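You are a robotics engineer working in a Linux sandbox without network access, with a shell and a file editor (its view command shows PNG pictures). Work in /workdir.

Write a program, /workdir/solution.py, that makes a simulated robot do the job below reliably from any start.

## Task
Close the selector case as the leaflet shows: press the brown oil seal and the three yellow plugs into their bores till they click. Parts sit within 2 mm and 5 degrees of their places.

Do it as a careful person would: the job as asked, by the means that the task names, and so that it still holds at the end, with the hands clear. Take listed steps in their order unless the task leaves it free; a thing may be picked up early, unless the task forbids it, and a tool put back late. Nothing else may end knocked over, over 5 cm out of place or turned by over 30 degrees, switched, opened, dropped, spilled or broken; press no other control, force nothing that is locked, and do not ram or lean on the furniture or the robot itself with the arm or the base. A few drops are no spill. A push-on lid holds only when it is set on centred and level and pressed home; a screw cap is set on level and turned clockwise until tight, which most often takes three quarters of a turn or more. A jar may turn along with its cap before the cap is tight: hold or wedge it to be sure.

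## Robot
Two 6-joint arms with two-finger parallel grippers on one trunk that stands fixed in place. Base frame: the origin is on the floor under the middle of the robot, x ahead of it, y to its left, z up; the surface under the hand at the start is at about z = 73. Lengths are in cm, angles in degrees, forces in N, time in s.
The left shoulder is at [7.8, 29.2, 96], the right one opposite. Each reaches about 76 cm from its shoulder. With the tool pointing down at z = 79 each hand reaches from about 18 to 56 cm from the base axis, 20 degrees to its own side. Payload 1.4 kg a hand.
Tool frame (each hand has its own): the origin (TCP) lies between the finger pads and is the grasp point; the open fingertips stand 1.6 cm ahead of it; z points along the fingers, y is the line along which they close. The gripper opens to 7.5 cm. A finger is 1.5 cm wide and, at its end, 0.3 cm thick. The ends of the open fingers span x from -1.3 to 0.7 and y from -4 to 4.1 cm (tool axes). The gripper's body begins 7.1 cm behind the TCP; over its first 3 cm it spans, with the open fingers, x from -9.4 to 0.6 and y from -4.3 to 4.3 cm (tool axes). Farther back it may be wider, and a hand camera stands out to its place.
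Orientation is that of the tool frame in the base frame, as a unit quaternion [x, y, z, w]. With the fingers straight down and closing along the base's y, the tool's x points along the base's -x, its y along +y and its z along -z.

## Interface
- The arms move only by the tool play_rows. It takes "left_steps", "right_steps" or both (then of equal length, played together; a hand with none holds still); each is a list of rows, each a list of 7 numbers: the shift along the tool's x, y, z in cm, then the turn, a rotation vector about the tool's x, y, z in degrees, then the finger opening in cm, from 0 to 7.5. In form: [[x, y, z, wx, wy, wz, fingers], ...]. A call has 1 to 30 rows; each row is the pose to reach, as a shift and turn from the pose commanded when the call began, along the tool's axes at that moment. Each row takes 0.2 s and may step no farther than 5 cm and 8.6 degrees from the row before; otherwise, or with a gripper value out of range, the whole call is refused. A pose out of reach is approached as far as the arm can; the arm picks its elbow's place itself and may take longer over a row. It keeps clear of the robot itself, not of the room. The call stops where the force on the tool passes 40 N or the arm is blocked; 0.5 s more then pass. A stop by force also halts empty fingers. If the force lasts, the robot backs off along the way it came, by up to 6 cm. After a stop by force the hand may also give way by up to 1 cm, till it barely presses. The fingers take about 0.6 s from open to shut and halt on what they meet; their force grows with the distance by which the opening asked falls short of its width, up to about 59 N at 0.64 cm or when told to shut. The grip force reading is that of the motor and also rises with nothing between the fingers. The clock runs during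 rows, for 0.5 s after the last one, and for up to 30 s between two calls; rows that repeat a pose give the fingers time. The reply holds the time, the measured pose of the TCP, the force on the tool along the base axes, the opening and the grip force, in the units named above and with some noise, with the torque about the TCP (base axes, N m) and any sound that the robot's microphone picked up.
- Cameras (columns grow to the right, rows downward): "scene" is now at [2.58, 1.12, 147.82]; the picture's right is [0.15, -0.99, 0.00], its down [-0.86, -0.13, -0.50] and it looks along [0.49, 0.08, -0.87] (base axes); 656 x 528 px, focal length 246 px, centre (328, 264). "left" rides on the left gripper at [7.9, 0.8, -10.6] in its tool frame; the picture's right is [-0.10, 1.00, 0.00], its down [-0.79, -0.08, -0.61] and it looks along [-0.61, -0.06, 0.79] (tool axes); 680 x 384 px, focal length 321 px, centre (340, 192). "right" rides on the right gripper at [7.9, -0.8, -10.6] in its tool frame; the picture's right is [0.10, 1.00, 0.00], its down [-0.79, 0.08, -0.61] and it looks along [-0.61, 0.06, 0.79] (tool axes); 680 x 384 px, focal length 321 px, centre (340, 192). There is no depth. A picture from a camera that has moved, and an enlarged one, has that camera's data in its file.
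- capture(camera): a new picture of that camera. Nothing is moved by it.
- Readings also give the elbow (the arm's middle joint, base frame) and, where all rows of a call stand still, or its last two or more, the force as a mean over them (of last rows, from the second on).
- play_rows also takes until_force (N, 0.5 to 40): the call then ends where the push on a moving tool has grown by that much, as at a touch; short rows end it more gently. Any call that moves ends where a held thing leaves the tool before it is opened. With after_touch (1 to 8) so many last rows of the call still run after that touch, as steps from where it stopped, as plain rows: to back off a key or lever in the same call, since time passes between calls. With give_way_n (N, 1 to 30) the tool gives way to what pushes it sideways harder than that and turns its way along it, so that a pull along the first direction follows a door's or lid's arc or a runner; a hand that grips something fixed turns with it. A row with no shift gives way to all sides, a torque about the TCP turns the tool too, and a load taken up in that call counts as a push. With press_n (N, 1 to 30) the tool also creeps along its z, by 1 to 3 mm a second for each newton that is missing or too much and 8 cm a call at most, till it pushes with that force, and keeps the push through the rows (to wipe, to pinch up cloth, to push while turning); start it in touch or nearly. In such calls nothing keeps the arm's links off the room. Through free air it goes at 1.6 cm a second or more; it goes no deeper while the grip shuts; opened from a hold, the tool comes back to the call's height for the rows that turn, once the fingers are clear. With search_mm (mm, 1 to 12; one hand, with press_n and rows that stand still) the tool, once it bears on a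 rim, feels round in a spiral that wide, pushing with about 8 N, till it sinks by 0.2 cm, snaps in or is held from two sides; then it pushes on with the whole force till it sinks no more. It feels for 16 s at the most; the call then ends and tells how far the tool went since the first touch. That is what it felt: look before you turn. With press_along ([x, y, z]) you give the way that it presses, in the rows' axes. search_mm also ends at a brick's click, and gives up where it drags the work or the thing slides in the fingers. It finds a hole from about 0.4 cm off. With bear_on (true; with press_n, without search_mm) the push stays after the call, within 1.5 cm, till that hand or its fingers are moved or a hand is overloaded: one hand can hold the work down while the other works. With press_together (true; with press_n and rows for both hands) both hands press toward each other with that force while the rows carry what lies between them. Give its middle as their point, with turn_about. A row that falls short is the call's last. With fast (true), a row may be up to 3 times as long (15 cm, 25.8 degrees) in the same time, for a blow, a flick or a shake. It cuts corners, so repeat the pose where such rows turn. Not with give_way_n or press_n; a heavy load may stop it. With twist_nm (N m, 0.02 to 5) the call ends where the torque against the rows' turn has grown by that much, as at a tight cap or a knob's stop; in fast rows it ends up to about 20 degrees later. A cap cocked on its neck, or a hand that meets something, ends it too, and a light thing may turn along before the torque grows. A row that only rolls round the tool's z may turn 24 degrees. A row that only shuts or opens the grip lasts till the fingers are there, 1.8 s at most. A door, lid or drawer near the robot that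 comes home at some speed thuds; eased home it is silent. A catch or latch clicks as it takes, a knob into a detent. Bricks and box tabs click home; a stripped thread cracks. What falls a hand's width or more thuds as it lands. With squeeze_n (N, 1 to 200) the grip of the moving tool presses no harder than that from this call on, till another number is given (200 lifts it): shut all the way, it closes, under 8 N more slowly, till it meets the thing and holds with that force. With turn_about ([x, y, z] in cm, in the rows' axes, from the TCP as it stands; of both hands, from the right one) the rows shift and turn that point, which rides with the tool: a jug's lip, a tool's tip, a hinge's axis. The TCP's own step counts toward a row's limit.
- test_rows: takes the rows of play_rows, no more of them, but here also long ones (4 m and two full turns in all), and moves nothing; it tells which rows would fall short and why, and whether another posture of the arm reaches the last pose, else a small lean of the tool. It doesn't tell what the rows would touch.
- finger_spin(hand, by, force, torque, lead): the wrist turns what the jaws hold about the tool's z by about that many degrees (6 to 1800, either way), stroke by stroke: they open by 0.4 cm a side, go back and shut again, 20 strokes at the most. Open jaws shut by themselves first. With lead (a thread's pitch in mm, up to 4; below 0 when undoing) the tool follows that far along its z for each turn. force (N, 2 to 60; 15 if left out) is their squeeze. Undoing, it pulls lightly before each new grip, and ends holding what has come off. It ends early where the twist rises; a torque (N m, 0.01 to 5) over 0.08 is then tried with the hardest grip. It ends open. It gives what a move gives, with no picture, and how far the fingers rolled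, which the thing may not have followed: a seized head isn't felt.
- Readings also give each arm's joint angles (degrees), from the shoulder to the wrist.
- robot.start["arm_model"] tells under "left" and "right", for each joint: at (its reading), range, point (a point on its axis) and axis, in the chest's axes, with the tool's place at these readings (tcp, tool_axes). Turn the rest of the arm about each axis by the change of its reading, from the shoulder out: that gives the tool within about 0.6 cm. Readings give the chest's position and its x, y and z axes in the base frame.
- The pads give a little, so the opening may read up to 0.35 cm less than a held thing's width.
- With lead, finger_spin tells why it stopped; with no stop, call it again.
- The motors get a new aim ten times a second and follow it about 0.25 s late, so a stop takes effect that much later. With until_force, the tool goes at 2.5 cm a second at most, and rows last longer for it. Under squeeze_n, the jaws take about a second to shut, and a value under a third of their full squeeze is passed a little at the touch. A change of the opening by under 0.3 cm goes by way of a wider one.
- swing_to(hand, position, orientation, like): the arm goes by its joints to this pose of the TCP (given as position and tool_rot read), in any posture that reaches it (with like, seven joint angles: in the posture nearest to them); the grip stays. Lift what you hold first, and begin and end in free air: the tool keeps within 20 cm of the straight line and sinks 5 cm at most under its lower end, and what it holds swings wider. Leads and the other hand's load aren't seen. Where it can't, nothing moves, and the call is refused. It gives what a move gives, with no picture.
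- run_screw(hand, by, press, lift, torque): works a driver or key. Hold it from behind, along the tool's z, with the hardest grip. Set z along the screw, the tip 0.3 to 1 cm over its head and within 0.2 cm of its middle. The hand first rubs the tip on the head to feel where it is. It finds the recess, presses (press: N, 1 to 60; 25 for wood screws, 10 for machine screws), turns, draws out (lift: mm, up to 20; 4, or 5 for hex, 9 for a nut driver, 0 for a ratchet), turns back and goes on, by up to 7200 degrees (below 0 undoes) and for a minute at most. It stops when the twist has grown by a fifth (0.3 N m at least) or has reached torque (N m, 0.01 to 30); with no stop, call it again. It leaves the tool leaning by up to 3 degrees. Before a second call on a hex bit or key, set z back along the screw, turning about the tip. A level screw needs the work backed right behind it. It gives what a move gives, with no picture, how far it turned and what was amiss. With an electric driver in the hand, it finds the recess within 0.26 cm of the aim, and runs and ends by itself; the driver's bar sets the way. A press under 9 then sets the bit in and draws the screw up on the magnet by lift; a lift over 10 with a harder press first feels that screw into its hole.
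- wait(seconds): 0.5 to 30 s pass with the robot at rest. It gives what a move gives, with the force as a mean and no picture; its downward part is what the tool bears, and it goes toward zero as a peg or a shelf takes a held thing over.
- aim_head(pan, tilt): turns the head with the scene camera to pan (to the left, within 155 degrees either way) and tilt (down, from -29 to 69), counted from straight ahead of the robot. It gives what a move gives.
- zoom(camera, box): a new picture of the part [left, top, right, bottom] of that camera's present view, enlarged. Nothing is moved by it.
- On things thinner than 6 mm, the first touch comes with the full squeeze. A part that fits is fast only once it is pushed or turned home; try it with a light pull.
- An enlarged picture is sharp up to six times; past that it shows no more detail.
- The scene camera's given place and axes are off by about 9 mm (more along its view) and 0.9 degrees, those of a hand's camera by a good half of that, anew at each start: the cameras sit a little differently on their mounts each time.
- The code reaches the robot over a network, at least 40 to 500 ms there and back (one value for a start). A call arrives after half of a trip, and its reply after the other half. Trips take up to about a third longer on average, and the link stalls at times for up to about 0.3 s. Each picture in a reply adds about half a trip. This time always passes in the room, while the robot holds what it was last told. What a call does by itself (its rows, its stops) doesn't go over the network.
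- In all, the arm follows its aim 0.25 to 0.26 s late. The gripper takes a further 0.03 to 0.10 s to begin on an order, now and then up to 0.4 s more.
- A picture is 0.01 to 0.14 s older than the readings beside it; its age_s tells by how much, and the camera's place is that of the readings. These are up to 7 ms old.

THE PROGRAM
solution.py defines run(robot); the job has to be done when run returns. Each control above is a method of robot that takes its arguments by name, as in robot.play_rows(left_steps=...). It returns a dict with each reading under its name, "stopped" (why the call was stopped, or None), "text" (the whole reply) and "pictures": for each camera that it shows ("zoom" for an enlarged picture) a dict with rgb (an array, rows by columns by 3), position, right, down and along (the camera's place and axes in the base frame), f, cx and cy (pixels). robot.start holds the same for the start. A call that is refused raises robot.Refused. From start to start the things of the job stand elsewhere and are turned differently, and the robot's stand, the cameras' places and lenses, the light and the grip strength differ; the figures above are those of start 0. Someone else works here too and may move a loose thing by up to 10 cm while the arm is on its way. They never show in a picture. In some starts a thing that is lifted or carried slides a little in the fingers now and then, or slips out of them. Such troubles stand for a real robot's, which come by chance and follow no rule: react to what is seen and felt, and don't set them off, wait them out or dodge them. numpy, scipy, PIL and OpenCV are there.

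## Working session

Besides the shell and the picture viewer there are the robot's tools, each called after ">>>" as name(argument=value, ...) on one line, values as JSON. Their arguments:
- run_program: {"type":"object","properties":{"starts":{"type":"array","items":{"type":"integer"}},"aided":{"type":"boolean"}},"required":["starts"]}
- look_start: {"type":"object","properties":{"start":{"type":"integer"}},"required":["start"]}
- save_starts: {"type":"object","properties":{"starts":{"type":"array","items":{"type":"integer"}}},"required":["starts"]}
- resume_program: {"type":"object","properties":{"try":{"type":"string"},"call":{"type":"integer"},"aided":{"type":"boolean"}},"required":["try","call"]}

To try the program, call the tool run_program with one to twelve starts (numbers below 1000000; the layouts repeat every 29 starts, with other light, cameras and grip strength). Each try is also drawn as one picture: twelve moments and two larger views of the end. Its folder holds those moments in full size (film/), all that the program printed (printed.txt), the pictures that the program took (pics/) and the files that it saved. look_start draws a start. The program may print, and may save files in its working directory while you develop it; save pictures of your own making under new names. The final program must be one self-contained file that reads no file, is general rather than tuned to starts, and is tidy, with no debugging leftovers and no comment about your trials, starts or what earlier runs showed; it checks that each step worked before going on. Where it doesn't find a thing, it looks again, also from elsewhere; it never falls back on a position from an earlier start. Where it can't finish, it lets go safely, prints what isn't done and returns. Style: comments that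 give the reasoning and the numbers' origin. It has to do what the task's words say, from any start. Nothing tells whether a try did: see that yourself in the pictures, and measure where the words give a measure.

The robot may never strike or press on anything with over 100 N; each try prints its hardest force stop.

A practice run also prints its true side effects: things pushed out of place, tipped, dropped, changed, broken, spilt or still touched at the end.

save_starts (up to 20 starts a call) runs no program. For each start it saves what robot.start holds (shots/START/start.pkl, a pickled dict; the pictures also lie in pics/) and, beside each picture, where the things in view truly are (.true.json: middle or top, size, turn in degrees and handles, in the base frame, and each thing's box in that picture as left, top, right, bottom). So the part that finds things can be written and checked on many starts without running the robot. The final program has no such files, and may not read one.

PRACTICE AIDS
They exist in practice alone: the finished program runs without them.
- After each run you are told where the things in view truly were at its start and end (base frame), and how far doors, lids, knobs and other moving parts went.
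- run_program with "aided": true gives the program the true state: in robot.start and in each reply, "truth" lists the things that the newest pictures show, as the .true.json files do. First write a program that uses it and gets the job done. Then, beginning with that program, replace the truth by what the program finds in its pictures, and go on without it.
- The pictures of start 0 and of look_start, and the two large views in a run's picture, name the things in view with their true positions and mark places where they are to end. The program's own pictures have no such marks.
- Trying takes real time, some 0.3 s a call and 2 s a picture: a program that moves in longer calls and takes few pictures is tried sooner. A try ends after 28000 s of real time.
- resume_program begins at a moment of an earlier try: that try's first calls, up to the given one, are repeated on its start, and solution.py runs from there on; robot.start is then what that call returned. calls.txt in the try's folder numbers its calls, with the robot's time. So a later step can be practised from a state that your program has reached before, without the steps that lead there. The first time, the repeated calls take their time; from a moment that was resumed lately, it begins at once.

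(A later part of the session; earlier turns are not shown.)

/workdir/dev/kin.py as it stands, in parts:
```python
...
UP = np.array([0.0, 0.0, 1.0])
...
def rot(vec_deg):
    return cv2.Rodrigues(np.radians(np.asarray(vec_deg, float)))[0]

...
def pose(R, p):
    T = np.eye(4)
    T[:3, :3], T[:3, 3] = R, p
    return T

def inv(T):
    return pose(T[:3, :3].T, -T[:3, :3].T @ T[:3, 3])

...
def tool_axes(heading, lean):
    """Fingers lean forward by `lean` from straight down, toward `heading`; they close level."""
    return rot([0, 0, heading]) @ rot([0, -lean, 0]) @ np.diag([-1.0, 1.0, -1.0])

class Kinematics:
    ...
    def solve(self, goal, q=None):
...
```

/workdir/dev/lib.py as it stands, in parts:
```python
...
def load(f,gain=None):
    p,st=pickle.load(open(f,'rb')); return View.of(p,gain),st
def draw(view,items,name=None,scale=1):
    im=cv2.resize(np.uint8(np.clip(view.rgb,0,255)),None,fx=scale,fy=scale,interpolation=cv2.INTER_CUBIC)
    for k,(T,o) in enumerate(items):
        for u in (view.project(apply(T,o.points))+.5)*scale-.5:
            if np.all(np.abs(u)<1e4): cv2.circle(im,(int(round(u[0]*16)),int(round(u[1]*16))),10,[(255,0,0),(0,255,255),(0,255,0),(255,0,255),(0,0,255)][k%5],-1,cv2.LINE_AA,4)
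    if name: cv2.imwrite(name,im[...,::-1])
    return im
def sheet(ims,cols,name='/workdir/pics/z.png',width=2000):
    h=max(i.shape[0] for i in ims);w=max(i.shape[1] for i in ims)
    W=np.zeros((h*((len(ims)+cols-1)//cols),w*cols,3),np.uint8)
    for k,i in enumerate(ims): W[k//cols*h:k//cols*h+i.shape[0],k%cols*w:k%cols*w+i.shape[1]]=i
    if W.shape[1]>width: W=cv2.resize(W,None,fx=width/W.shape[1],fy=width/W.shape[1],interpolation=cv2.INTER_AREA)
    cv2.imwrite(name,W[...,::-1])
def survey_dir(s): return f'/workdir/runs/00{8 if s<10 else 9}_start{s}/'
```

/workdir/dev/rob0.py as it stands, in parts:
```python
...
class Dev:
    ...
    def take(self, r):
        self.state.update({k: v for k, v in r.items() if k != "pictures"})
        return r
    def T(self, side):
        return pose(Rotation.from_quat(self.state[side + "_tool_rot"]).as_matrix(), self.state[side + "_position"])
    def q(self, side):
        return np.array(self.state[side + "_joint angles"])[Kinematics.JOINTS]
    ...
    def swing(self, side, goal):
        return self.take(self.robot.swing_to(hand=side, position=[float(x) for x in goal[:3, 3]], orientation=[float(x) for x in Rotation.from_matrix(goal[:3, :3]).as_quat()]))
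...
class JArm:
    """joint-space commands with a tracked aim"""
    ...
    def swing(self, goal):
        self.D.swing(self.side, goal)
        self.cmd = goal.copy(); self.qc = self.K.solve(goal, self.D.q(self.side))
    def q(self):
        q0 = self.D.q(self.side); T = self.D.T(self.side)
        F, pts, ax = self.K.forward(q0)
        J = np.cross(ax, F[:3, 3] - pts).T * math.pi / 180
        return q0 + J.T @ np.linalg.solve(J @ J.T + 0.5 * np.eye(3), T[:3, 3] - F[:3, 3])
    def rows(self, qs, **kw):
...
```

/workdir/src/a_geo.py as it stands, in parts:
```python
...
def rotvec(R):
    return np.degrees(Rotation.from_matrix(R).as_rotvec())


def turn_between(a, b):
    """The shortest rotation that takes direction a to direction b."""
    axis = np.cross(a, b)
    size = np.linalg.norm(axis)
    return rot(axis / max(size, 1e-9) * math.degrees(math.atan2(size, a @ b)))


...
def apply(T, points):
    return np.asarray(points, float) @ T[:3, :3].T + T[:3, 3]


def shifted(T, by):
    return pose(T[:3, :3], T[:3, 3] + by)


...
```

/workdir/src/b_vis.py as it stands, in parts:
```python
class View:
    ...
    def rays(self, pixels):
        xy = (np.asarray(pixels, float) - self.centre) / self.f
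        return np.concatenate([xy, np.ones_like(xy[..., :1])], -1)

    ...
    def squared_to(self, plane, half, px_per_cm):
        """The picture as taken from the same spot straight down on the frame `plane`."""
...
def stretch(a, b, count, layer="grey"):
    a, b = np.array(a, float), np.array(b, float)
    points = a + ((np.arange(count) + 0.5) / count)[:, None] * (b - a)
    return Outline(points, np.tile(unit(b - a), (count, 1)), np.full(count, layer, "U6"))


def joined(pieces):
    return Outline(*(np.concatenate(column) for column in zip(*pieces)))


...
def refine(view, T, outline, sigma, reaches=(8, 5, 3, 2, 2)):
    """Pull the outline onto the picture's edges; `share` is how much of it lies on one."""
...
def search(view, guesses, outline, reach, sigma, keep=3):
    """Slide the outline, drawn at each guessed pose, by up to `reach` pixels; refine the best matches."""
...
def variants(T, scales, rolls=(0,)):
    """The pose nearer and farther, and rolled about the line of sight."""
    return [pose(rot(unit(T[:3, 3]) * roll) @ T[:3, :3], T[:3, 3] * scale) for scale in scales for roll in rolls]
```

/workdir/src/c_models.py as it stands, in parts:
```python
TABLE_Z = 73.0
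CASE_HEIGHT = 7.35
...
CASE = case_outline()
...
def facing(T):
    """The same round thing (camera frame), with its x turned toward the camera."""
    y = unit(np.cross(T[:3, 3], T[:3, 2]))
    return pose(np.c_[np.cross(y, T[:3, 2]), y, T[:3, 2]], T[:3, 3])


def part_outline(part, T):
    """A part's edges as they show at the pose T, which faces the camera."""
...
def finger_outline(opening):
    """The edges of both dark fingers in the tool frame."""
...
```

View /workdir/pics/z.png

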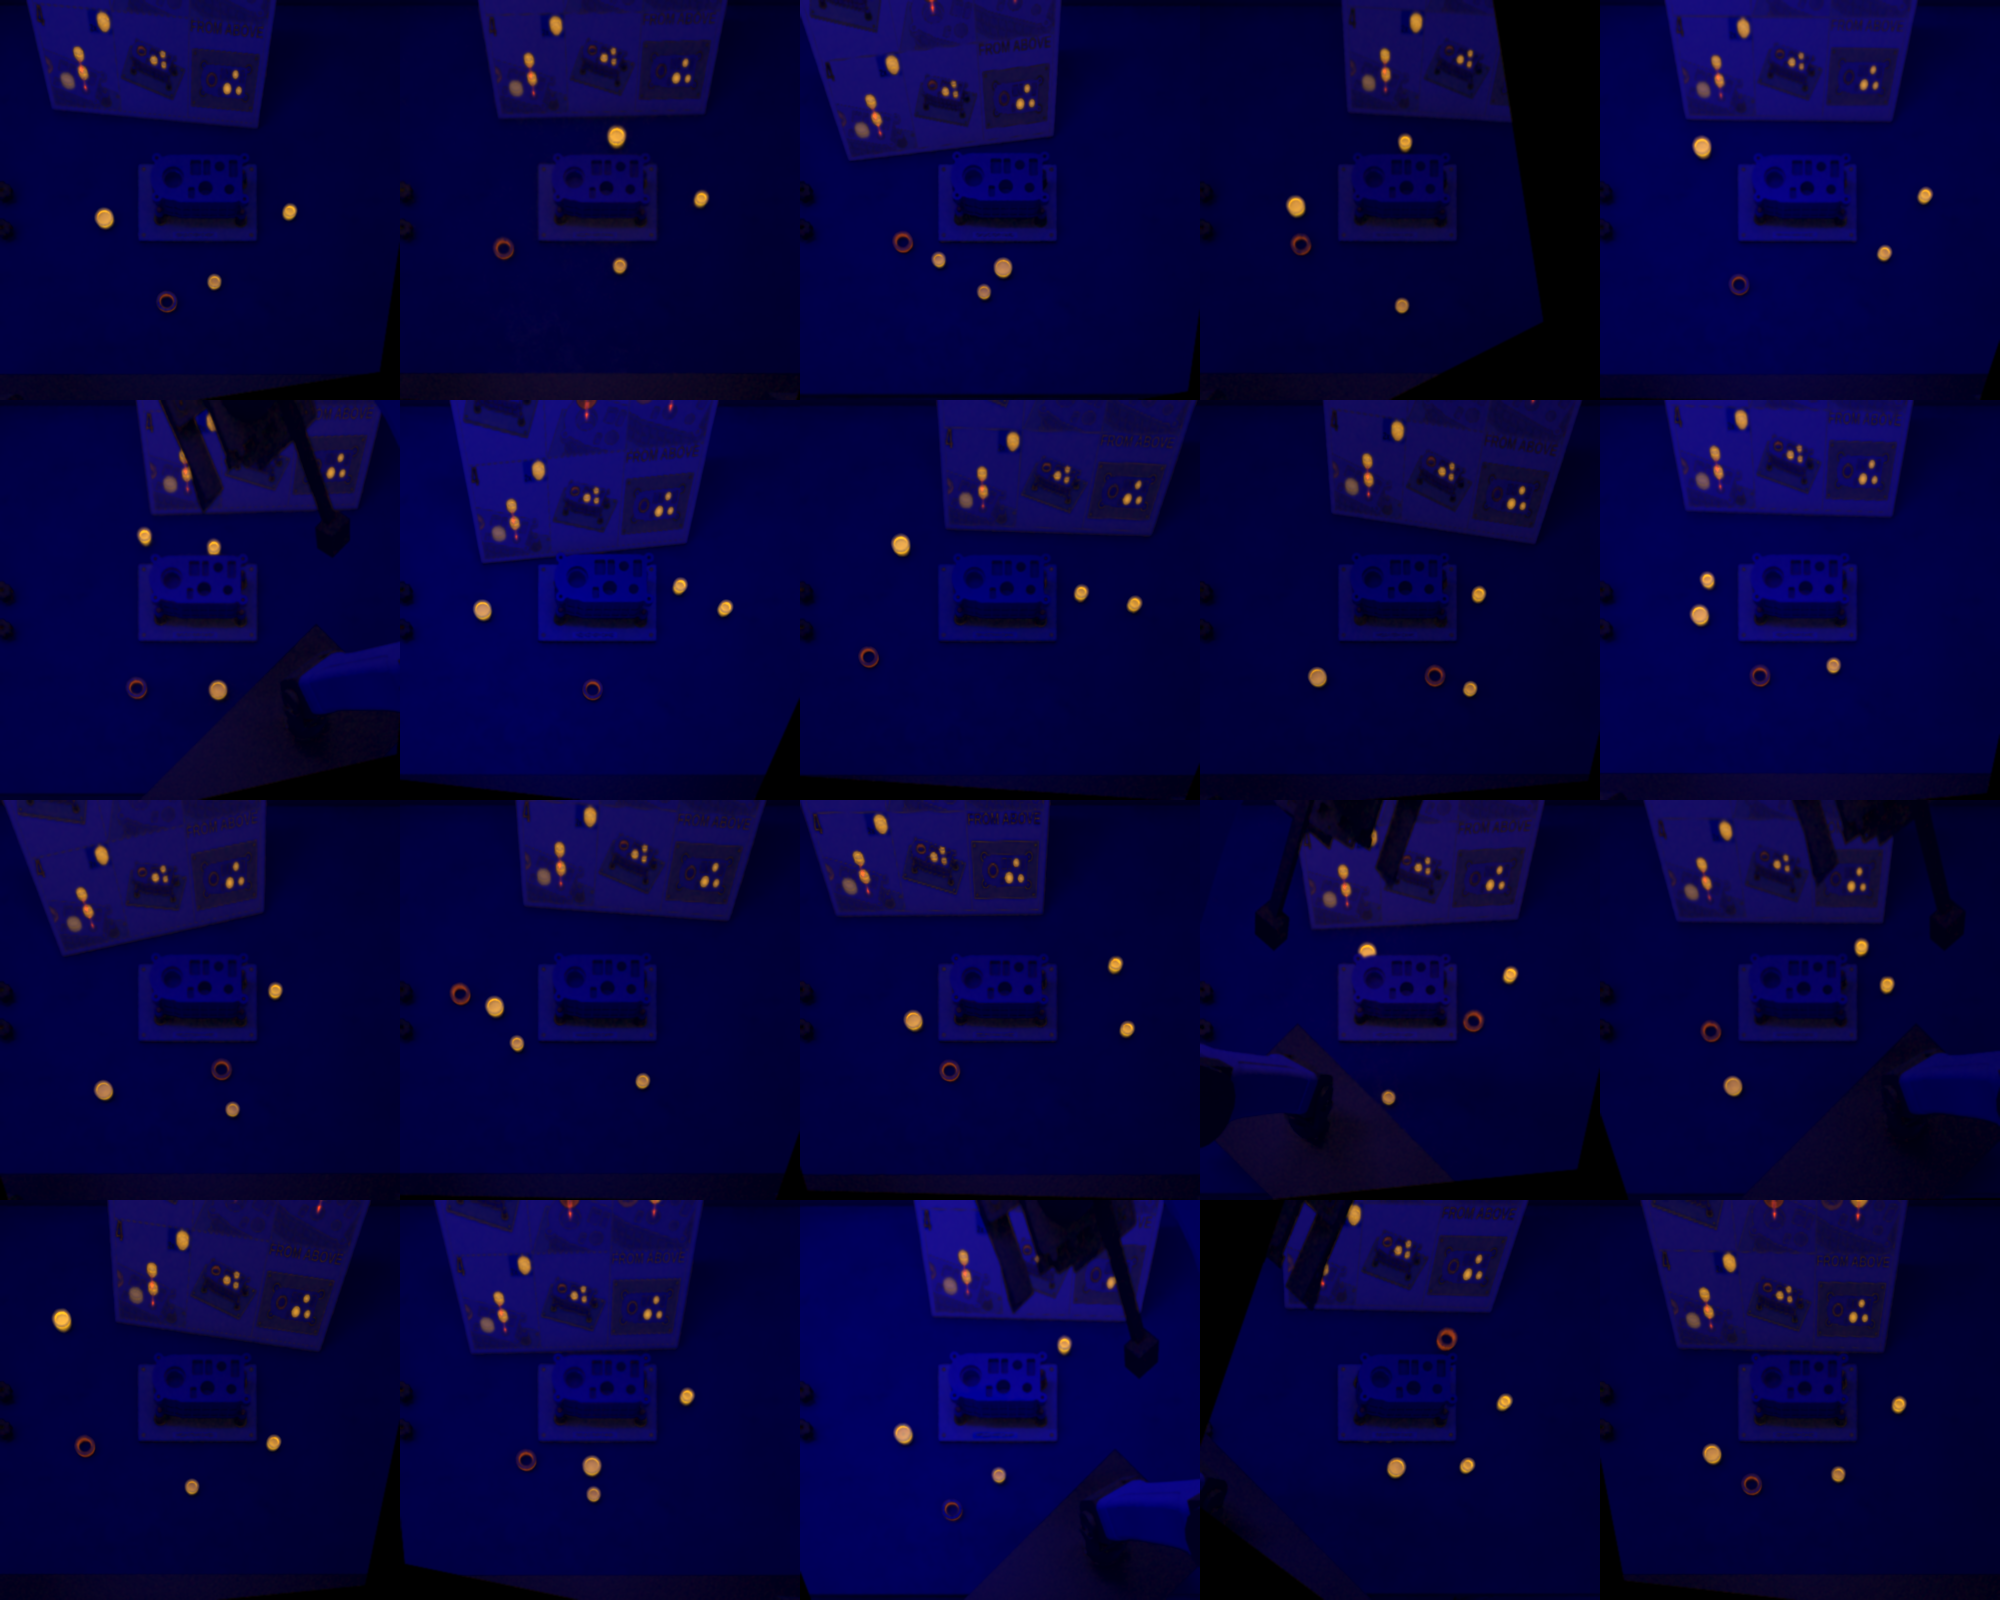

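```bash
cd /workdir/dev; grep -h -A12 '"leaflet"' ../shots/6/pics/000_scene.true.json | head -40; python - <<'E'
import json
j=json.load(open('/workdir/shots/6/pics/000_scene.true.json'))
print([t for t in (j if isinstance(j,list) else j['things']) if 'leaf' in t['name']])
E
cat > e6.py <<'E'

def run(robot):
    np.set_printoptions(linewidth=200, suppress=True, precision=2)
    D = Dev(robot); side = "right"
    D.swing("left", pose(tool_axes(0, 35), [29, 30, 110]))
    A = JArm(D, side)
    goal = pose(tool_axes(22, 28), [54, -10, 88])
    A.swing(goal)
    q0 = A.qc.copy(); log = []
    D.take(robot.wait(seconds=1))
    down = A.K.solve(pose(goal[:3, :3], goal[:3, 3] - [0, 0, 1]), q0) - q0
    print("q0", q0, "down", down)
    way = np.sign(np.where(np.abs(down) > 0.05, down, 1))
    lag = np.array([0.45, 1.8, 1.0, 1.2, 0.9, 0.95])
    rng = np.random.default_rng(0)
    for name, back, n in (("fast", 1.2, 2), ("mid", 1.5, 4), ("slow", 1.5, 8), ("long", 3.0, 5)):
        E = []
        for k in range(10):
            g = q0 + rng.uniform(-.5, .5, 6)
            run = way * back * np.array([0.6, 1, 1, 1, 1, 1])
            A.rows([g - run - way * lag * 2] * 3 + [g - run * (1 - i / n) for i in range(n + 1)] + [g] * 2)
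            e1 = g - A.q()
            D.take(robot.wait(seconds=2))
            e2 = g - A.q(); E.append(np.r_[e1, e2])
            print(name, e1, e2, D.T(side)[:3, 3] - A.cmd[:3, 3])
        print(name, "mean", np.mean(E, 0), "sd", np.std(E, 0))
E
cat kin.py rob0.py e6.py > ../solution.py
```

```text
{"time_s": 0.0, "things": [{"name": "oil seal", "centre": [35.9, -7.4, 73.6], "size": [4.0, 4.0, 1.2], "yaw": 77.0, "tilt": 0, "foot_top_z": [73.0, 74.2], "box": [336, 290, 350, 304]}, {"name": "wide bore plug", "centre": [51.7, 14.8, 73.8], "size": [3.4, 3.4, 1.7], "yaw": 99.0, "tilt": 0, "foot_top_z": [73.0, 74.7], "box": [261, 253, 266, 263]}, {"name": "narrow bore plug", "centre": [52.2, -34.0, 73.8], "size": [2.5, 2.5, 1.7], "yaw": -158.0, "tilt": 0, "foot_top_z": [73.0, 74.7], "box": [412, 239, 421, 247]}, {"name": "narrow bore plug", "centre": [56.6, -24.9, 73.8], "size": [2.5, 2.5, 1.7], "yaw": 154.0, "tilt": 0, "foot_top_z": [73.0, 74.7]}, {"name": "star knob", "centre": [47.8, 30.7, 74.0], "size": [3.4, 3.4, 2.1], "yaw": -90.0, "tilt": 0, "foot_top_z": [73.0, 75.1], "box": [207, 267, 220, 279]}, {"name": "leaflet", "centre": [73.4, -4.7, 86.3], "size": [42.0, 19.3, 26.5], "yaw": -84.0, "tilt": 0, "foot_top_z": [73.0, 99.5], "box": [243, 119, 384, 234]}]}
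[{'name': 'leaflet', 'centre': [73.4, -4.7, 86.3], 'size': [42.0, 19.3, 26.5], 'yaw': -84.0, 'tilt': 0, 'foot_top_z': [73.0, 99.5], 'box': [243, 119, 384, 234]}]
```

>>> run_program(starts=[0,4,7], aided=true)

```text
start 0: the program crashed; ended at 5 s after 4 calls; force stops 0; side effects: none; picture: runs/010_start0/film.png
truly, at the start (base frame, cm): oil seal middle [33.4, 7.9, 73.6], turned 95.0 degrees; wide bore plug middle [50.1, 20.4, 73.8], turned 8.0 degrees; narrow bore plug middle [51.4, -16.9, 73.8], turned 69.0 degrees; narrow bore plug middle [37.3, -1.7, 73.8], turned -67.0 degrees; star knob middle [47.8, 40.7, 74.0], turned -90.0 degrees; star knob middle [55.3, 40.7, 74.0], turned -90.0 degrees
truly, at the end (base frame, cm): oil seal middle [33.4, 7.9, 73.6], turned 95.0 degrees; wide bore plug middle [50.1, 20.4, 73.8], turned 8.0 degrees; narrow bore plug middle [51.4, -16.9, 73.8], turned 69.0 degrees; narrow bore plug middle [37.3, -1.7, 73.8], turned -67.0 degrees; leaflet middle [80.5, 9.5, 86.3], turned -95.0 degrees; star knob middle [47.8, 40.7, 74.0], turned -90.0 degrees
q0 [22.66 42.26 71.23 38.5  90.31  0.58] down [-0.    0.45  1.53 -1.97 -0.   -0.  ]
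Traceback (most recent call last):
  File "solution.py", line 151, in run
    A.rows([g - run - way * lag * 2] * 3 + [g - run * (1 - i / n) for i in range(n + 1)] + [g] * 2)
    ~~~~~~^^^^^^^^^^^^^^^^^^^^^^^^^^^^^^^^^^^^^^^^^^^^^^^^^^^^^^^^^^^^^^^^^^^^^^^^^^^^^^^^^^^^^^^^^
  File "solution.py", line 128, in rows
    r = self.D.play(self.side, rows, **kw)
  File "solution.py", line 86, in play
    return self.take(self.robot.play_rows(**{side + "_steps": [[float(x) for x in r] for r in rows]}, **kw))
                     ~~~~~~~~~~~~~~~~~~~~^^^^^^^^^^^^^^^^^^^^^^^^^^^^^^^^^^^^^^^^^^^^^^^^^^^^^^^^^^^^^^^^^^
Refused: row 1 steps farther than a row can; nothing moved

start 4: the program crashed; ended at 5 s after 4 calls; force stops 0; side effects: none; picture: runs/010_start4/film.png
truly, at the start (base frame, cm): oil seal middle [36.9, 8.5, 73.6], turned 57.0 degrees; wide bore plug middle [64.5, 15.9, 73.8], turned 83.0 degrees; narrow bore plug middle [54.7, -29.1, 73.8], turned 54.0 degrees; narrow bore plug middle [43.1, -20.8, 73.8], turned -33.0 degrees; star knob middle [47.8, 35.7, 74.0], turned -90.0 degrees
truly, at the end (base frame, cm): oil seal middle [36.9, 8.5, 73.6], turned 57.0 degrees; wide bore plug middle [64.5, 15.9, 73.8], turned 83.0 degrees; narrow bore plug middle [54.7, -29.1, 73.8], turned 54.0 degrees; narrow bore plug middle [43.1, -20.8, 73.8], turned -33.0 degrees; leaflet middle [80.2, -1.8, 86.3], turned -91.0 degrees; star knob middle [47.8, 35.7, 74.0], turned -90.0 degrees
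q0 [22.67 42.25 71.28 38.48 90.31  0.58] down [-0.    0.45  1.53 -1.97 -0.   -0.  ]
Traceback (most recent call last):
  File "solution.py", line 151, in run
    A.rows([g - run - way * lag * 2] * 3 + [g - run * (1 - i / n) for i in range(n + 1)] + [g] * 2)
    ~~~~~~^^^^^^^^^^^^^^^^^^^^^^^^^^^^^^^^^^^^^^^^^^^^^^^^^^^^^^^^^^^^^^^^^^^^^^^^^^^^^^^^^^^^^^^^^
  File "solution.py", line 128, in rows
    r = self.D.play(self.side, rows, **kw)
  File "solution.py", line 86, in play
    return self.take(self.robot.play_rows(**{side + "_steps": [[float(x) for x in r] for r in rows]}, **kw))
                     ~~~~~~~~~~~~~~~~~~~~^^^^^^^^^^^^^^^^^^^^^^^^^^^^^^^^^^^^^^^^^^^^^^^^^^^^^^^^^^^^^^^^^^
Refused: row 1 steps farther than a row can; nothing moved

start 7: the program crashed; ended at 4 s after 4 calls; force stops 0; side effects: none; picture: runs/010_start7/film.png
truly, at the start (base frame, cm): oil seal middle [42.6, 22.8, 73.6], turned 23.0 degrees; wide bore plug middle [64.9, 16.2, 73.8], turned 76.0 degrees; narrow bore plug middle [55.2, -20.2, 73.8], turned -19.0 degrees; narrow bore plug middle [53.0, -30.9, 73.8], turned 37.0 degrees; star knob middle [47.8, 35.7, 74.0], turned -90.0 degrees; star knob middle [55.3, 35.7, 74.0], turned -90.0 degrees
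truly, at the end (base frame, cm): oil seal middle [42.6, 22.8, 73.6], turned 23.0 degrees; wide bore plug middle [64.9, 16.2, 73.8], turned 76.0 degrees; narrow bore plug middle [55.2, -20.2, 73.8], turned -19.0 degrees; narrow bore plug middle [53.0, -30.9, 73.8], turned 37.0 degrees; leaflet middle [77.8, -14.0, 86.3], turned -92.0 degrees; star knob middle [47.8, 35.7, 74.0], turned -90.0 degrees
q0 [22.68 42.21 71.26 38.53 90.32  0.59] down [-0.    0.45  1.54 -1.97 -0.   -0.  ]
Traceback (most recent call last):
  File "solution.py", line 151, in run
    A.rows([g - run - way * lag * 2] * 3 + [g - run * (1 - i / n) for i in range(n + 1)] + [g] * 2)
    ~~~~~~^^^^^^^^^^^^^^^^^^^^^^^^^^^^^^^^^^^^^^^^^^^^^^^^^^^^^^^^^^^^^^^^^^^^^^^^^^^^^^^^^^^^^^^^^
  File "solution.py", line 128, in rows
    r = self.D.play(self.side, rows, **kw)
  File "solution.py", line 86, in play
    return self.take(self.robot.play_rows(**{side + "_steps": [[float(x) for x in r] for r in rows]}, **kw))
                     ~~~~~~~~~~~~~~~~~~~~^^^^^^^^^^^^^^^^^^^^^^^^^^^^^^^^^^^^^^^^^^^^^^^^^^^^^^^^^^^^^^^^^^
Refused: row 1 steps farther than a row can; nothing moved
```

```bash
cd /workdir/dev; python - <<'E'
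s=open('e6.py').read()
s=s.replace("A.rows([g - run - way * lag * 2] * 3 +","A.rows([g - (run + way * lag * 2) / 2] + [g - run - way * lag * 2] * 3 + [g - run - way * lag] +")
open('e6.py','w').write(s)
E
cat kin.py rob0.py e6.py > ../solution.py
```

```text
(no output)
```

>>> run_program(starts=[0,4], aided=true)

```text
start 0: the program ran to its end; ended at 258 s after 83 calls; force stops 0; side effects: none; picture: runs/011_start0/film.png
truly, at the start (base frame, cm): oil seal middle [33.4, 7.9, 73.6], turned 95.0 degrees; wide bore plug middle [50.1, 20.4, 73.8], turned 8.0 degrees; narrow bore plug middle [51.4, -16.9, 73.8], turned 69.0 degrees; narrow bore plug middle [37.3, -1.7, 73.8], turned -67.0 degrees; star knob middle [47.8, 40.7, 74.0], turned -90.0 degrees; star knob middle [55.3, 40.7, 74.0], turned -90.0 degrees
truly, at the end (base frame, cm): oil seal middle [33.4, 7.9, 73.6], turned 95.0 degrees; wide bore plug middle [50.1, 20.4, 73.8], turned 8.0 degrees; narrow bore plug middle [51.4, -16.9, 73.8], turned 69.0 degrees; narrow bore plug middle [37.3, -1.7, 73.8], turned -67.0 degrees; leaflet middle [80.5, 9.5, 86.3], turned -95.0 degrees; star knob middle [47.8, 40.7, 74.0], turned -90.0 degrees
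  0.95  0.84] [-0.03 -0.3   1.23]
mid mean [ 0.5   1.73  0.56 -1.35  0.98  0.91  0.46  1.7   0.49 -1.31  0.95  0.9 ] sd [0.08 0.21 0.23 0.2  0.12 0.14 0.08 0.21 0.23 0.22 0.13 0.13]
slow [ 0.6   1.61  0.61 -1.53  1.17  1.02] [ 0.54  1.59  0.59 -1.54  1.16  1.02] [-0.03 -0.27  1.51]
slow [ 0.48  1.67  0.65 -1.5   1.19  1.03] [ 0.47  1.64  0.64 -1.5   1.19  0.93] [-0.03 -0.18  1.57]
slow [ 0.48  1.54  0.55 -1.36  0.93  0.9 ] [ 0.46  1.52  0.54 -1.36  0.93  0.9 ] [ 0.01 -0.22  1.44]
slow [ 0.52  1.83  0.58 -1.3   1.06  1.02] [ 0.51  1.83  0.48 -1.2   1.06  0.92] [ 0.05 -0.22  1.71]
slow [ 0.5   1.76  0.67 -1.37  1.01  1.11] [ 0.48  1.67  0.67 -1.37  1.02  1.01] [ 0.06 -0.21  1.65]
slow [ 0.56  1.32  0.93 -1.42  0.99  1.08] [ 0.47  1.29  0.9  -1.34  0.79  1.08] [ 0.16 -0.23  1.43]
slow [ 0.52  1.7   0.81 -1.43  1.09  1.11] [ 0.5   1.7   0.71 -1.43  1.09  0.91] [ 0.06 -0.19  1.7 ]
slow [ 0.44  1.82  0.41 -1.07  0.88  0.84] [ 0.37  1.74  0.4  -0.99  0.87  0.84] [ 0.08 -0.14  1.62]
slow [ 0.43  1.54  0.87 -1.39  0.83  0.96] [ 0.43  1.49  0.81 -1.38  0.83  0.96] [ 0.11 -0.18  1.59]
slow [ 0.57  1.59  0.8  -1.35  1.13  1.23] [ 0.54  1.53  0.78 -1.34  1.14  1.22] [ 0.13 -0.22  1.57]
slow mean [ 0.51  1.64  0.69 -1.37  1.03  1.03  0.48  1.6   0.65 -1.35  1.01  0.98] sd [0.05 0.15 0.15 0.12 0.12 0.11 0.05 0.14 0.15 0.15 0.14 0.1 ]
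long [ 0.53  1.5   0.76 -1.33  0.92  1.04] [ 0.51  1.46  0.74 -1.33  0.93  1.04] [ 0.09 -0.25  1.5 ]
long [ 0.49  1.58  0.8  -1.21  1.1   0.9 ] [ 0.46  1.58  0.72 -1.19  1.    0.8 ] [ 0.16 -0.13  1.62]
long [ 0.59  1.76  0.44 -1.01  1.02  1.15] [ 0.5   1.72  0.4  -0.92  1.01  1.15] [ 0.14 -0.21  1.58]
long [ 0.47  1.62  0.42 -0.92  0.87  0.77] [ 0.44  1.56  0.37 -0.89  0.88  0.77] [ 0.11 -0.17  1.47]
long [ 0.55  1.24  1.4  -1.9   1.21  0.92] [ 0.53  1.17  1.41 -1.91  1.21  0.92] [ 0.13 -0.16  1.56]
long [ 0.32  1.74  0.6  -1.26  0.8   0.97] [ 0.27  1.71  0.57 -1.28  0.79  0.87] [-0.   -0.1   1.62]
long [ 0.51  1.53  0.74 -1.63  1.04  0.8 ] [ 0.45  1.53  0.65 -1.62  1.02  0.8 ] [-0.05 -0.21  1.48]
long [ 0.42  1.71  0.7  -1.56  1.01  0.94] [ 0.37  1.66  0.62 -1.46  1.    0.94] [-0.04 -0.15  1.61]
long [ 0.55  1.88  0.34 -1.04  1.11  0.87] [ 0.51  1.87  0.25 -0.92  1.03  0.86] [ 0.08 -0.19  1.63]
long [ 0.46  1.53  0.93 -1.48  0.8   1.07] [ 0.37  1.53  0.84 -1.47  0.69  1.07] [ 0.11 -0.2   1.61]
long mean [ 0.49  1.61  0.71 -1.33  0.99  0.94  0.44  1.58  0.66 -1.3   0.96  0.92] sd [0.07 0.17 0.29 0.3  0.13 0.11 0.08 0.18 0.3  0.32 0.14 0.12]

start 4: the program ran to its end; ended at 241 s after 83 calls; force stops 0; side effects: none; picture: runs/011_start4/film.png
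truly, at the start (base frame, cm): oil seal middle [36.9, 8.5, 73.6], turned 57.0 degrees; wide bore plug middle [64.5, 15.9, 73.8], turned 83.0 degrees; narrow bore plug middle [54.7, -29.1, 73.8], turned 54.0 degrees; narrow bore plug middle [43.1, -20.8, 73.8], turned -33.0 degrees; star knob middle [47.8, 35.7, 74.0], turned -90.0 degrees
truly, at the end (base frame, cm): oil seal middle [36.9, 8.5, 73.6], turned 57.0 degrees; wide bore plug middle [64.5, 15.9, 73.8], turned 83.0 degrees; narrow bore plug middle [54.7, -29.1, 73.8], turned 54.0 degrees; narrow bore plug middle [43.1, -20.8, 73.8], turned -33.0 degrees; leaflet middle [80.2, -1.8, 86.3], turned -91.0 degrees; star knob middle [47.8, 35.7, 74.0], turned -90.0 degrees
  1.87  0.4  -0.97  1.25  1.15] [ 0.1  -0.19  1.74]
mid mean [ 0.38  1.62  0.88 -1.34  1.07  0.8   0.33  1.57  0.83 -1.3   1.01  0.77] sd [0.12 0.26 0.52 0.32 0.18 0.15 0.12 0.26 0.51 0.34 0.14 0.16]
slow [ 0.33  1.55  1.24 -1.45  1.17  0.92] [ 0.32  1.47  1.24 -1.46  1.17  0.82] [0.18 0.06 1.79]
slow [ 0.38  1.77  0.69 -1.14  1.    0.83] [ 0.38  1.73  0.68 -1.14  1.    0.83] [ 0.1  -0.09  1.73]
slow [ 0.39  1.49  0.86 -1.11  0.93  0.71] [ 0.38  1.41  0.87 -1.11  0.93  0.7 ] [ 0.17 -0.06  1.58]
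slow [ 0.23  1.79  0.41 -0.94  0.96  0.82] [ 0.23  1.78  0.33 -0.92  0.97  0.72] [0.01 0.03 1.59]
slow [ 0.44  1.74  0.72 -1.    1.14  1.01] [ 0.41  1.74  0.62 -0.99  1.12  1.01] [ 0.17 -0.08  1.73]
slow [ 0.48  1.8   0.68 -1.15  1.29  0.88] [ 0.45  1.71  0.66 -1.08  1.2   0.88] [ 0.1  -0.08  1.73]
slow [ 0.31  1.86  0.34 -0.96  0.9   0.61] [ 0.3   1.78  0.33 -0.88  0.9   0.61] [ 0.02 -0.05  1.63]
slow [ 0.5   1.93  0.66 -1.01  1.17  0.64] [ 0.47  1.92  0.56 -1.01  1.18  0.64] [ 0.17 -0.08  1.86]
slow [ 0.34  2.04  0.24 -0.81  0.94  0.66] [ 0.29  2.01  0.21 -0.82  0.92  0.66] [ 0.05 -0.05  1.73]
slow [ 0.37  1.47  0.87 -0.95  1.03  0.83] [ 0.34  1.44  0.83 -0.87  0.94  0.83] [0.24 0.   1.59]
slow mean [ 0.38  1.74  0.67 -1.05  1.05  0.79  0.36  1.7   0.63 -1.03  1.03  0.77] sd [0.08 0.18 0.28 0.17 0.13 0.12 0.07 0.19 0.29 0.18 0.11 0.12]
long [ 0.47  1.87  0.3  -1.17  1.42  0.95] [ 0.46  1.88  0.21 -1.15  1.42  0.95] [-0.09 -0.13  1.6 ]
long [ 0.35  1.67  0.76 -1.03  1.02  0.8 ] [ 0.34  1.66  0.65 -0.94  1.02  0.8 ] [0.16 0.01 1.69]
long [ 0.19  1.52  1.15 -1.36  0.92  0.75] [ 0.18  1.52  1.06 -1.34  0.93  0.75] [0.12 0.12 1.74]
long [ 0.47  1.32  0.79 -1.24  1.08  0.97] [ 0.46  1.31  0.78 -1.24  1.08  0.87] [ 0.1  -0.15  1.41]
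long [ 0.51  1.64  1.24 -1.55  1.33  0.92] [ 0.47  1.57  1.25 -1.55  1.31  0.82] [ 0.19 -0.06  1.88]
long [ 0.26  1.62  0.94 -1.3   1.1   0.97] [ 0.26  1.6   0.72 -1.1   1.1   0.97] [0.08 0.04 1.64]
long [ 0.37  1.7   0.77 -1.27  1.12  0.61] [ 0.35  1.65  0.71 -1.25  1.03  0.51] [ 0.06 -0.04  1.69]
long [ 0.44  1.69  0.65 -0.97  1.31  0.84] [ 0.43  1.62  0.66 -0.98  1.32  0.84] [ 0.13 -0.01  1.65]
long [ 0.33  1.45  0.78 -1.17  1.03  0.87] [ 0.33  1.35  0.78 -1.17  1.03  0.87] [ 0.07 -0.03  1.45]
long [ 0.48  1.52  1.28 -1.51  1.3   0.87] [ 0.45  1.52  1.19 -1.5   1.31  0.87] [ 0.19 -0.02  1.8 ]
long mean [ 0.39  1.6   0.87 -1.26  1.16  0.86  0.37  1.57  0.8  -1.22  1.15  0.83] sd [0.1  0.15 0.28 0.17 0.16 0.11 0.09 0.15 0.29 0.19 0.16 0.12]
```

```bash
cd /workdir/src; cat >> c_models.py <<'E'


def leaflet_outline():
    """Lower and side edges of the leaflet, which leans back; x along its foot, y behind it."""
    up = 22 * np.array([0, math.sin(math.radians(15)), math.cos(math.radians(15))])
    left, right = np.array([-21.0, 0, 0]), np.array([21.0, 0, 0])
    return joined([stretch(left + up, left, 40), stretch(left, right, 100), stretch(right, right + up, 40)])


LEAFLET = leaflet_outline()
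E
cat > d_find.py <<'E'


def find_case(view, heading):
    """The case anywhere on the table around `heading`, turned any way (camera frame)."""
    middle = rot([0, 0, heading]) @ [52, 0, TABLE_Z + CASE_HEIGHT]
    flat = view.squared_to(pose(np.eye(3), middle), 42, 4)
    guesses = [inv(flat.T) @ pose(rot([0, 0, yaw]), middle) for yaw in range(0, 360, 6)]
    rough = search(flat, guesses, CASE, 140, (1, 1))
    return refine(view, inv(view.T) @ flat.T @ rough.T, CASE, (3, 2), (3, 2, 2))


def find_leaflet(view, case):
    """The middle of the leaflet's lower edge (base frame), looked for behind the case."""
    plane = case @ pose(np.eye(3), [0, 18, -CASE_HEIGHT])
    flat = view.squared_to(plane, 45, 3)
    guesses = [inv(flat.T) @ plane @ pose(rot([0, 0, yaw]), [x, 0, 0]) for yaw in range(-24, 25, 3) for x in (-12, 0, 12)]
    fit = search(flat, guesses, LEAFLET, 50, (2, 1))
    return fit._replace(T=flat.T @ fit.T)


def fit_part(view, part, T, reach, tilt=3):
    """A part near the pose T (camera frame), whose axis is known to about `tilt` degrees."""
    T = facing(T)
    fit = search(view, variants(T, (0.82, 0.88, 0.94, 1, 1.07, 1.14, 1.22)), part_outline(part, T), reach, (3, tilt))
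    T = facing(fit.T)
    return refine(view, T, part_outline(part, T), (1, tilt), (3, 2, 2))


def coloured_spots(view, case):
    """Yellow and brown spots of a part's size on the table, as (layer, place)."""
    plane = shifted(case, [0, 0, 1.2 - CASE_HEIGHT])
    flat = view.squared_to(plane, 42, 5)
    grey = flat.layer("grey") + 10
    yellow, brown = flat.layer("yellow") / grey, flat.layer("brown") / grey
    # Bare table stays under 0.1 in `brown`, the seal is at 0.3 and more, the plugs at 0.7.
    mask = cv2.morphologyEx(np.uint8(brown > 0.2), cv2.MORPH_CLOSE, np.ones((3, 3)))
    count, labels, stats, middles = cv2.connectedComponentsWithStats(mask)
    spots = []
    for k in range(1, count):
        if 1 < stats[k, cv2.CC_STAT_AREA] / 25 < 40:
            layer = "yellow" if yellow[labels == k].sum() > 0.55 * brown[labels == k].sum() else "brown"
            spots.append((layer, apply(flat.T, flat.rays(middles[k]) * (flat.T[2, 3] - plane[2, 3]))))
    return spots
E
cd ../dev; cat > t13.py <<'E'
from lib import *
cases=pickle.load(open('cases.pkl','rb'))
def level(T,eye):
    d=T[:3,3]-eye
    p=T[:3,3]+d/d[2]*(TABLE_Z+CASE_HEIGHT-T[2,3])
    return pose(turn_between(T[:3,2],UP)@T[:3,:3],p)
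ims=[];fi=[];lay={}
for s in range(20):
    v0,st=load(survey_dir(s)+'s0.pkl'); v,st=load(survey_dir(s)+'s1.pkl',v0.gain)
    C=level(cases[s],v.T[:3,3]); v.T=C@inv(cases[s])@v.T
    t0=time.time()
    f=find_leaflet(v,C); L=inv(C)@f.T
    sp=[(l,apply(inv(C),p)[:2].round(0).tolist()) for l,p in coloured_spots(v,C) if apply(inv(f.T),p)[1]<0 or abs(apply(inv(f.T),p)[0])>30]
    print(s,'%.2f %.2f'%f[1:],L[:3,3],rotvec(L[:3,:3]),'%.1f'%(time.time()-t0),sp)
    lay[s]=(C,f.T)
    ims.append(draw(v,[(inv(v.T)@f.T,LEAFLET)]))
    for side in ('left','right'):
        h,st=load(survey_dir(s)+f'F_{side}.pkl')
        tool=pose(Rotation.from_quat(st[side+'_tool_rot']).as_matrix(),st[side+'_position'])
        N=inv(h.T)@tool; o=finger_outline(7.5)
        g=search(h,variants(N,(0.94,1,1.06)),o,35,(1,0.7))
        E=inv(N)@g.T
        print('     ',side,'%.2f %.2f'%g[1:],E[:3,3],rotvec(E[:3,:3]))
        fi.append(draw(h,[(g.T,o)]))
sheet(ims,5); sheet(fi[:20],4,'/workdir/pics/y.png'); pickle.dump(lay,open('lay.pkl','wb'))
E
python t13.py
```

```text
0 0.83 0.08 [-9.11 19.07 -9.01] [-1.99 -0.53 -5.85] 0.6 [('yellow', [18.0, -2.0]), ('yellow', [-19.0, -4.0]), ('yellow', [3.0, -16.0]), ('brown', [-7.0, -20.0])]
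      left 0.93 0.15 [-0.    0.12  0.07] [ 0.14  0.98 -0.7 ]
      right 0.84 0.13 [-0.21  0.51  0.39] [0.54 0.55 0.34]
1 0.83 0.07 [ 0.2  19.15 -8.55] [-2.86  2.5   3.61] 0.8 [('yellow', [3.0, 13.0]), ('yellow', [20.0, 0.0]), ('brown', [-19.0, -10.0]), ('yellow', [4.0, -13.0])]
      left 0.89 0.15 [ 0.21 -0.44  0.41] [-0.67  0.82  0.05]
      right 0.92 0.13 [ 0.41  0.15 -0.57] [ 0.02  0.93 -0.02]
2 0.85 0.10 [-10.23  12.88  -8.82] [-3.27  3.3  10.23] 0.8 [('brown', [-20.0, -8.0]), ('yellow', [-12.0, -12.0]), ('yellow', [1.0, -13.0]), ('yellow', [-3.0, -18.0])]
      left 0.90 0.16 [ 0.04  0.29 -0.04] [-0.22  1.14  0.13]
      right 0.91 0.15 [ 0.11 -0.18  0.63] [ 0.24  1.12 -0.06]
3 0.68 0.04 [10.3  18.06 -7.79] [-0.09  2.52 -1.14] 0.8 [('yellow', [1.0, 12.0]), ('yellow', [-21.0, -1.0]), ('brown', [-20.0, -9.0]), ('yellow', [0.0, -21.0])]
      left 0.91 0.10 [ 0.6  -0.22 -0.06] [-0.36  0.1  -0.02]
      right 0.94 0.11 [-0.65  0.11  0.62] [-0.32  1.39  0.48]
4 0.84 0.09 [-2.29 18.41 -8.6 ] [-4.14  2.77  2.15] 0.8 [('yellow', [-20.0, 11.0]), ('yellow', [25.0, 1.0]), ('yellow', [17.0, -10.0]), ('brown', [-12.0, -17.0])]
      left 0.91 0.10 [-0.5  -0.23  0.65] [-0.21  1.2  -0.19]
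      right 0.89 0.13 [ 0.61 -0.15 -0.3 ] [ 0.65 -0.01  0.29]
5 0.79 0.08 [10.91 19.74 -8.14] [-1.66  1.89  3.35] 0.8 [('yellow', [-11.0, 13.0]), ('yellow', [3.0, 11.0]), ('brown', [-13.0, -18.0]), ('yellow', [4.0, -18.0])]
      left 0.89 0.15 [-0.39 -0.33  0.72] [ 0.23  0.87 -0.49]
      right 0.87 0.11 [ 0.02  0.15 -0.46] [0.53 0.96 0.66]
6 0.57 0.25 [-4.79 14.11 -8.69] [ 0.28 -1.23 -5.67] 0.8 [('yellow', [-20.0, 13.0]), ('yellow', [16.0, 3.0]), ('yellow', [-24.0, -2.0]), ('yellow', [25.0, -1.0]), ('brown', [-1.0, -17.0]), ('brown', [-2.0, -19.0])]
      left 0.93 0.13 [-0.5  -0.4   0.33] [-0.01  0.61 -0.47]
      right 0.79 0.14 [-0.29  0.46  1.09] [0.76 1.3  0.51]
7 0.84 0.10 [ 9.66 16.45 -9.16] [-0.83  1.95 -0.24] 0.6 [('yellow', [-20.0, 11.0]), ('yellow', [16.0, 2.0]), ('yellow', [27.0, -1.0]), ('brown', [-26.0, -11.0])]
      left 0.89 0.12 [-0.26 -0.57 -0.79] [ 0.08  0.94 -0.62]
      right 0.89 0.15 [-0.86  0.01 -0.09] [0.41 0.92 0.6 ]
8 0.84 0.07 [ 6.85 16.9  -8.85] [-3.14  4.04 -5.  ] 0.7 [('yellow', [16.0, 1.0]), ('brown', [7.0, -15.0]), ('yellow', [-17.0, -15.0]), ('yellow', [14.0, -18.0])]
      left 0.86 0.24 [ 0.76  0.66 -0.3 ] [0.18 0.83 0.12]
      right 0.86 0.15 [ 0.55 -0.34 -0.68] [-0.25  0.88 -0.05]
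9 0.85 0.10 [-2.35 19.88 -8.74] [-4.6   3.09  1.31] 0.6 [('yellow', [-19.0, 4.0]), ('yellow', [-20.0, -3.0]), ('yellow', [7.0, -13.0]), ('brown', [-8.0, -15.0])]
      left 0.92 0.15 [0.4  0.36 0.24] [-0.16  1.09  0.  ]
      right 0.89 0.15 [ 0.49 -0.41 -0.86] [0.13 1.05 0.12]
10 0.85 0.09 [-7.85 15.48 -8.51] [-4.56  1.33 14.11] 0.9 [('yellow', [15.0, 2.0]), ('brown', [4.0, -14.0]), ('yellow', [-19.0, -18.0]), ('yellow', [6.0, -22.0])]
      left 0.89 0.11 [-0.55 -0.26  0.34] [-0.48  1.18 -0.35]
      right 0.94 0.14 [-0.58 -0.17 -0.15] [0.64 0.72 0.33]
11 0.84 0.07 [ 5.37 19.88 -8.56] [-2.91  2.33 -2.04] 0.9 [('brown', [-28.0, 1.0]), ('yellow', [-21.0, -1.0]), ('yellow', [-17.0, -9.0]), ('yellow', [8.0, -16.0])]
      left 0.90 0.18 [ 0.26  0.47 -0.15] [-0.17  0.65  0.18]
      right 0.85 0.14 [ 0.32  0.17 -0.19] [0.16 0.93 0.84]
12 0.85 0.10 [-12.38  19.75  -8.89] [-1.5  -1.18 -0.46] 0.8 [('yellow', [23.0, 7.0]), ('yellow', [-17.0, -4.0]), ('yellow', [25.0, -6.0]), ('brown', [-10.0, -14.0])]
      left 0.92 0.15 [-0.19  0.28 -0.22] [-0.22  0.85 -0.17]
      right 0.93 0.15 [-0.34 -0.18 -0.27] [0.08 0.71 0.6 ]
13 0.87 0.15 [ 2.81 17.73 -8.87] [-5.25 -2.75  0.28] 0.8 [('yellow', [-7.0, 10.0]), ('yellow', [22.0, 5.0]), ('brown', [15.0, -4.0]), ('yellow', [-2.0, -19.0])]
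      left 0.91 0.10 [-0.63 -0.49 -0.41] [-0.03  0.91 -0.16]
      right 0.93 0.14 [-0.17 -0.04  0.33] [-0.39  1.43  0.03]
14 0.86 0.10 [-4.17 18.   -8.62] [-4.25  4.16  3.67] 0.8 [('yellow', [12.0, 11.0]), ('yellow', [17.0, 3.0]), ('brown', [-18.0, -6.0]), ('yellow', [-14.0, -17.0])]
      left 0.87 0.16 [-0.53 -0.46  0.65] [-0.46  0.91 -1.43]
      right 0.93 0.13 [-0.86  0.12  0.85] [0.61 1.33 0.97]
15 0.84 0.08 [ 3.69 15.15 -8.69] [-3.57  3.49 -5.33] 0.7 [('yellow', [-28.0, 16.0]), ('brown', [-23.0, -9.0]), ('yellow', [15.0, -8.0]), ('yellow', [-2.0, -17.0])]
      left 0.95 0.16 [-1.04  0.37  0.63] [-0.3   1.17 -0.25]
      right 0.84 0.15 [ 1.   -0.01 -0.06] [-0.27  0.98  0.06]
16 0.84 0.11 [-5.37 12.22 -8.78] [-4.99  2.57  3.88] 0.9 [('yellow', [17.0, 1.0]), ('brown', [-15.0, -12.0]), ('yellow', [-2.0, -13.0]), ('yellow', [-1.0, -19.0])]
      left 0.89 0.10 [ 0.48 -0.17 -0.64] [-0.78  0.77  0.21]
      right 0.92 0.12 [-1.16  0.18  0.93] [0.13 1.24 0.48]
17 0.84 0.10 [ 7.05 18.67 -8.43] [-2.63  3.18  1.67] 0.9 [('yellow', [13.0, 11.0]), ('yellow', [-19.0, -7.0]), ('yellow', [-0.0, -15.0]), ('brown', [-10.0, -21.0]), ('brown', [-9.0, -24.0])]
      left 0.94 0.17 [-1.1   0.66 -0.14] [-0.36  1.01 -0.6 ]
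      right 0.89 0.22 [-0.97  0.68  0.49] [0.52 0.22 0.64]
18 0.82 0.13 [-2.42 20.69 -8.77] [-4.38 -3.7  -5.02] 0.7 [('brown', [9.0, 12.0]), ('yellow', [21.0, -0.0]), ('yellow', [-1.0, -13.0]), ('yellow', [13.0, -13.0])]
      left 0.91 0.10 [ 0.17 -0.16  0.58] [-1.04  1.39 -0.45]
      right 0.84 0.13 [ 0.99 -0.29 -1.51] [-0.18  0.97  0.04]
19 0.84 0.11 [-4.14 12.68 -9.18] [-2.98  4.87  3.01] 0.9 [('yellow', [20.0, -1.0]), ('yellow', [-18.0, -11.0]), ('yellow', [8.0, -15.0]), ('brown', [-10.0, -17.0])]
      left 0.94 0.12 [-0.32  0.23  0.2 ] [-0.51  0.97 -0.42]
      right 0.91 0.17 [ 0.14 -0.25  0.28] [-0.36  0.71  0.65]
```

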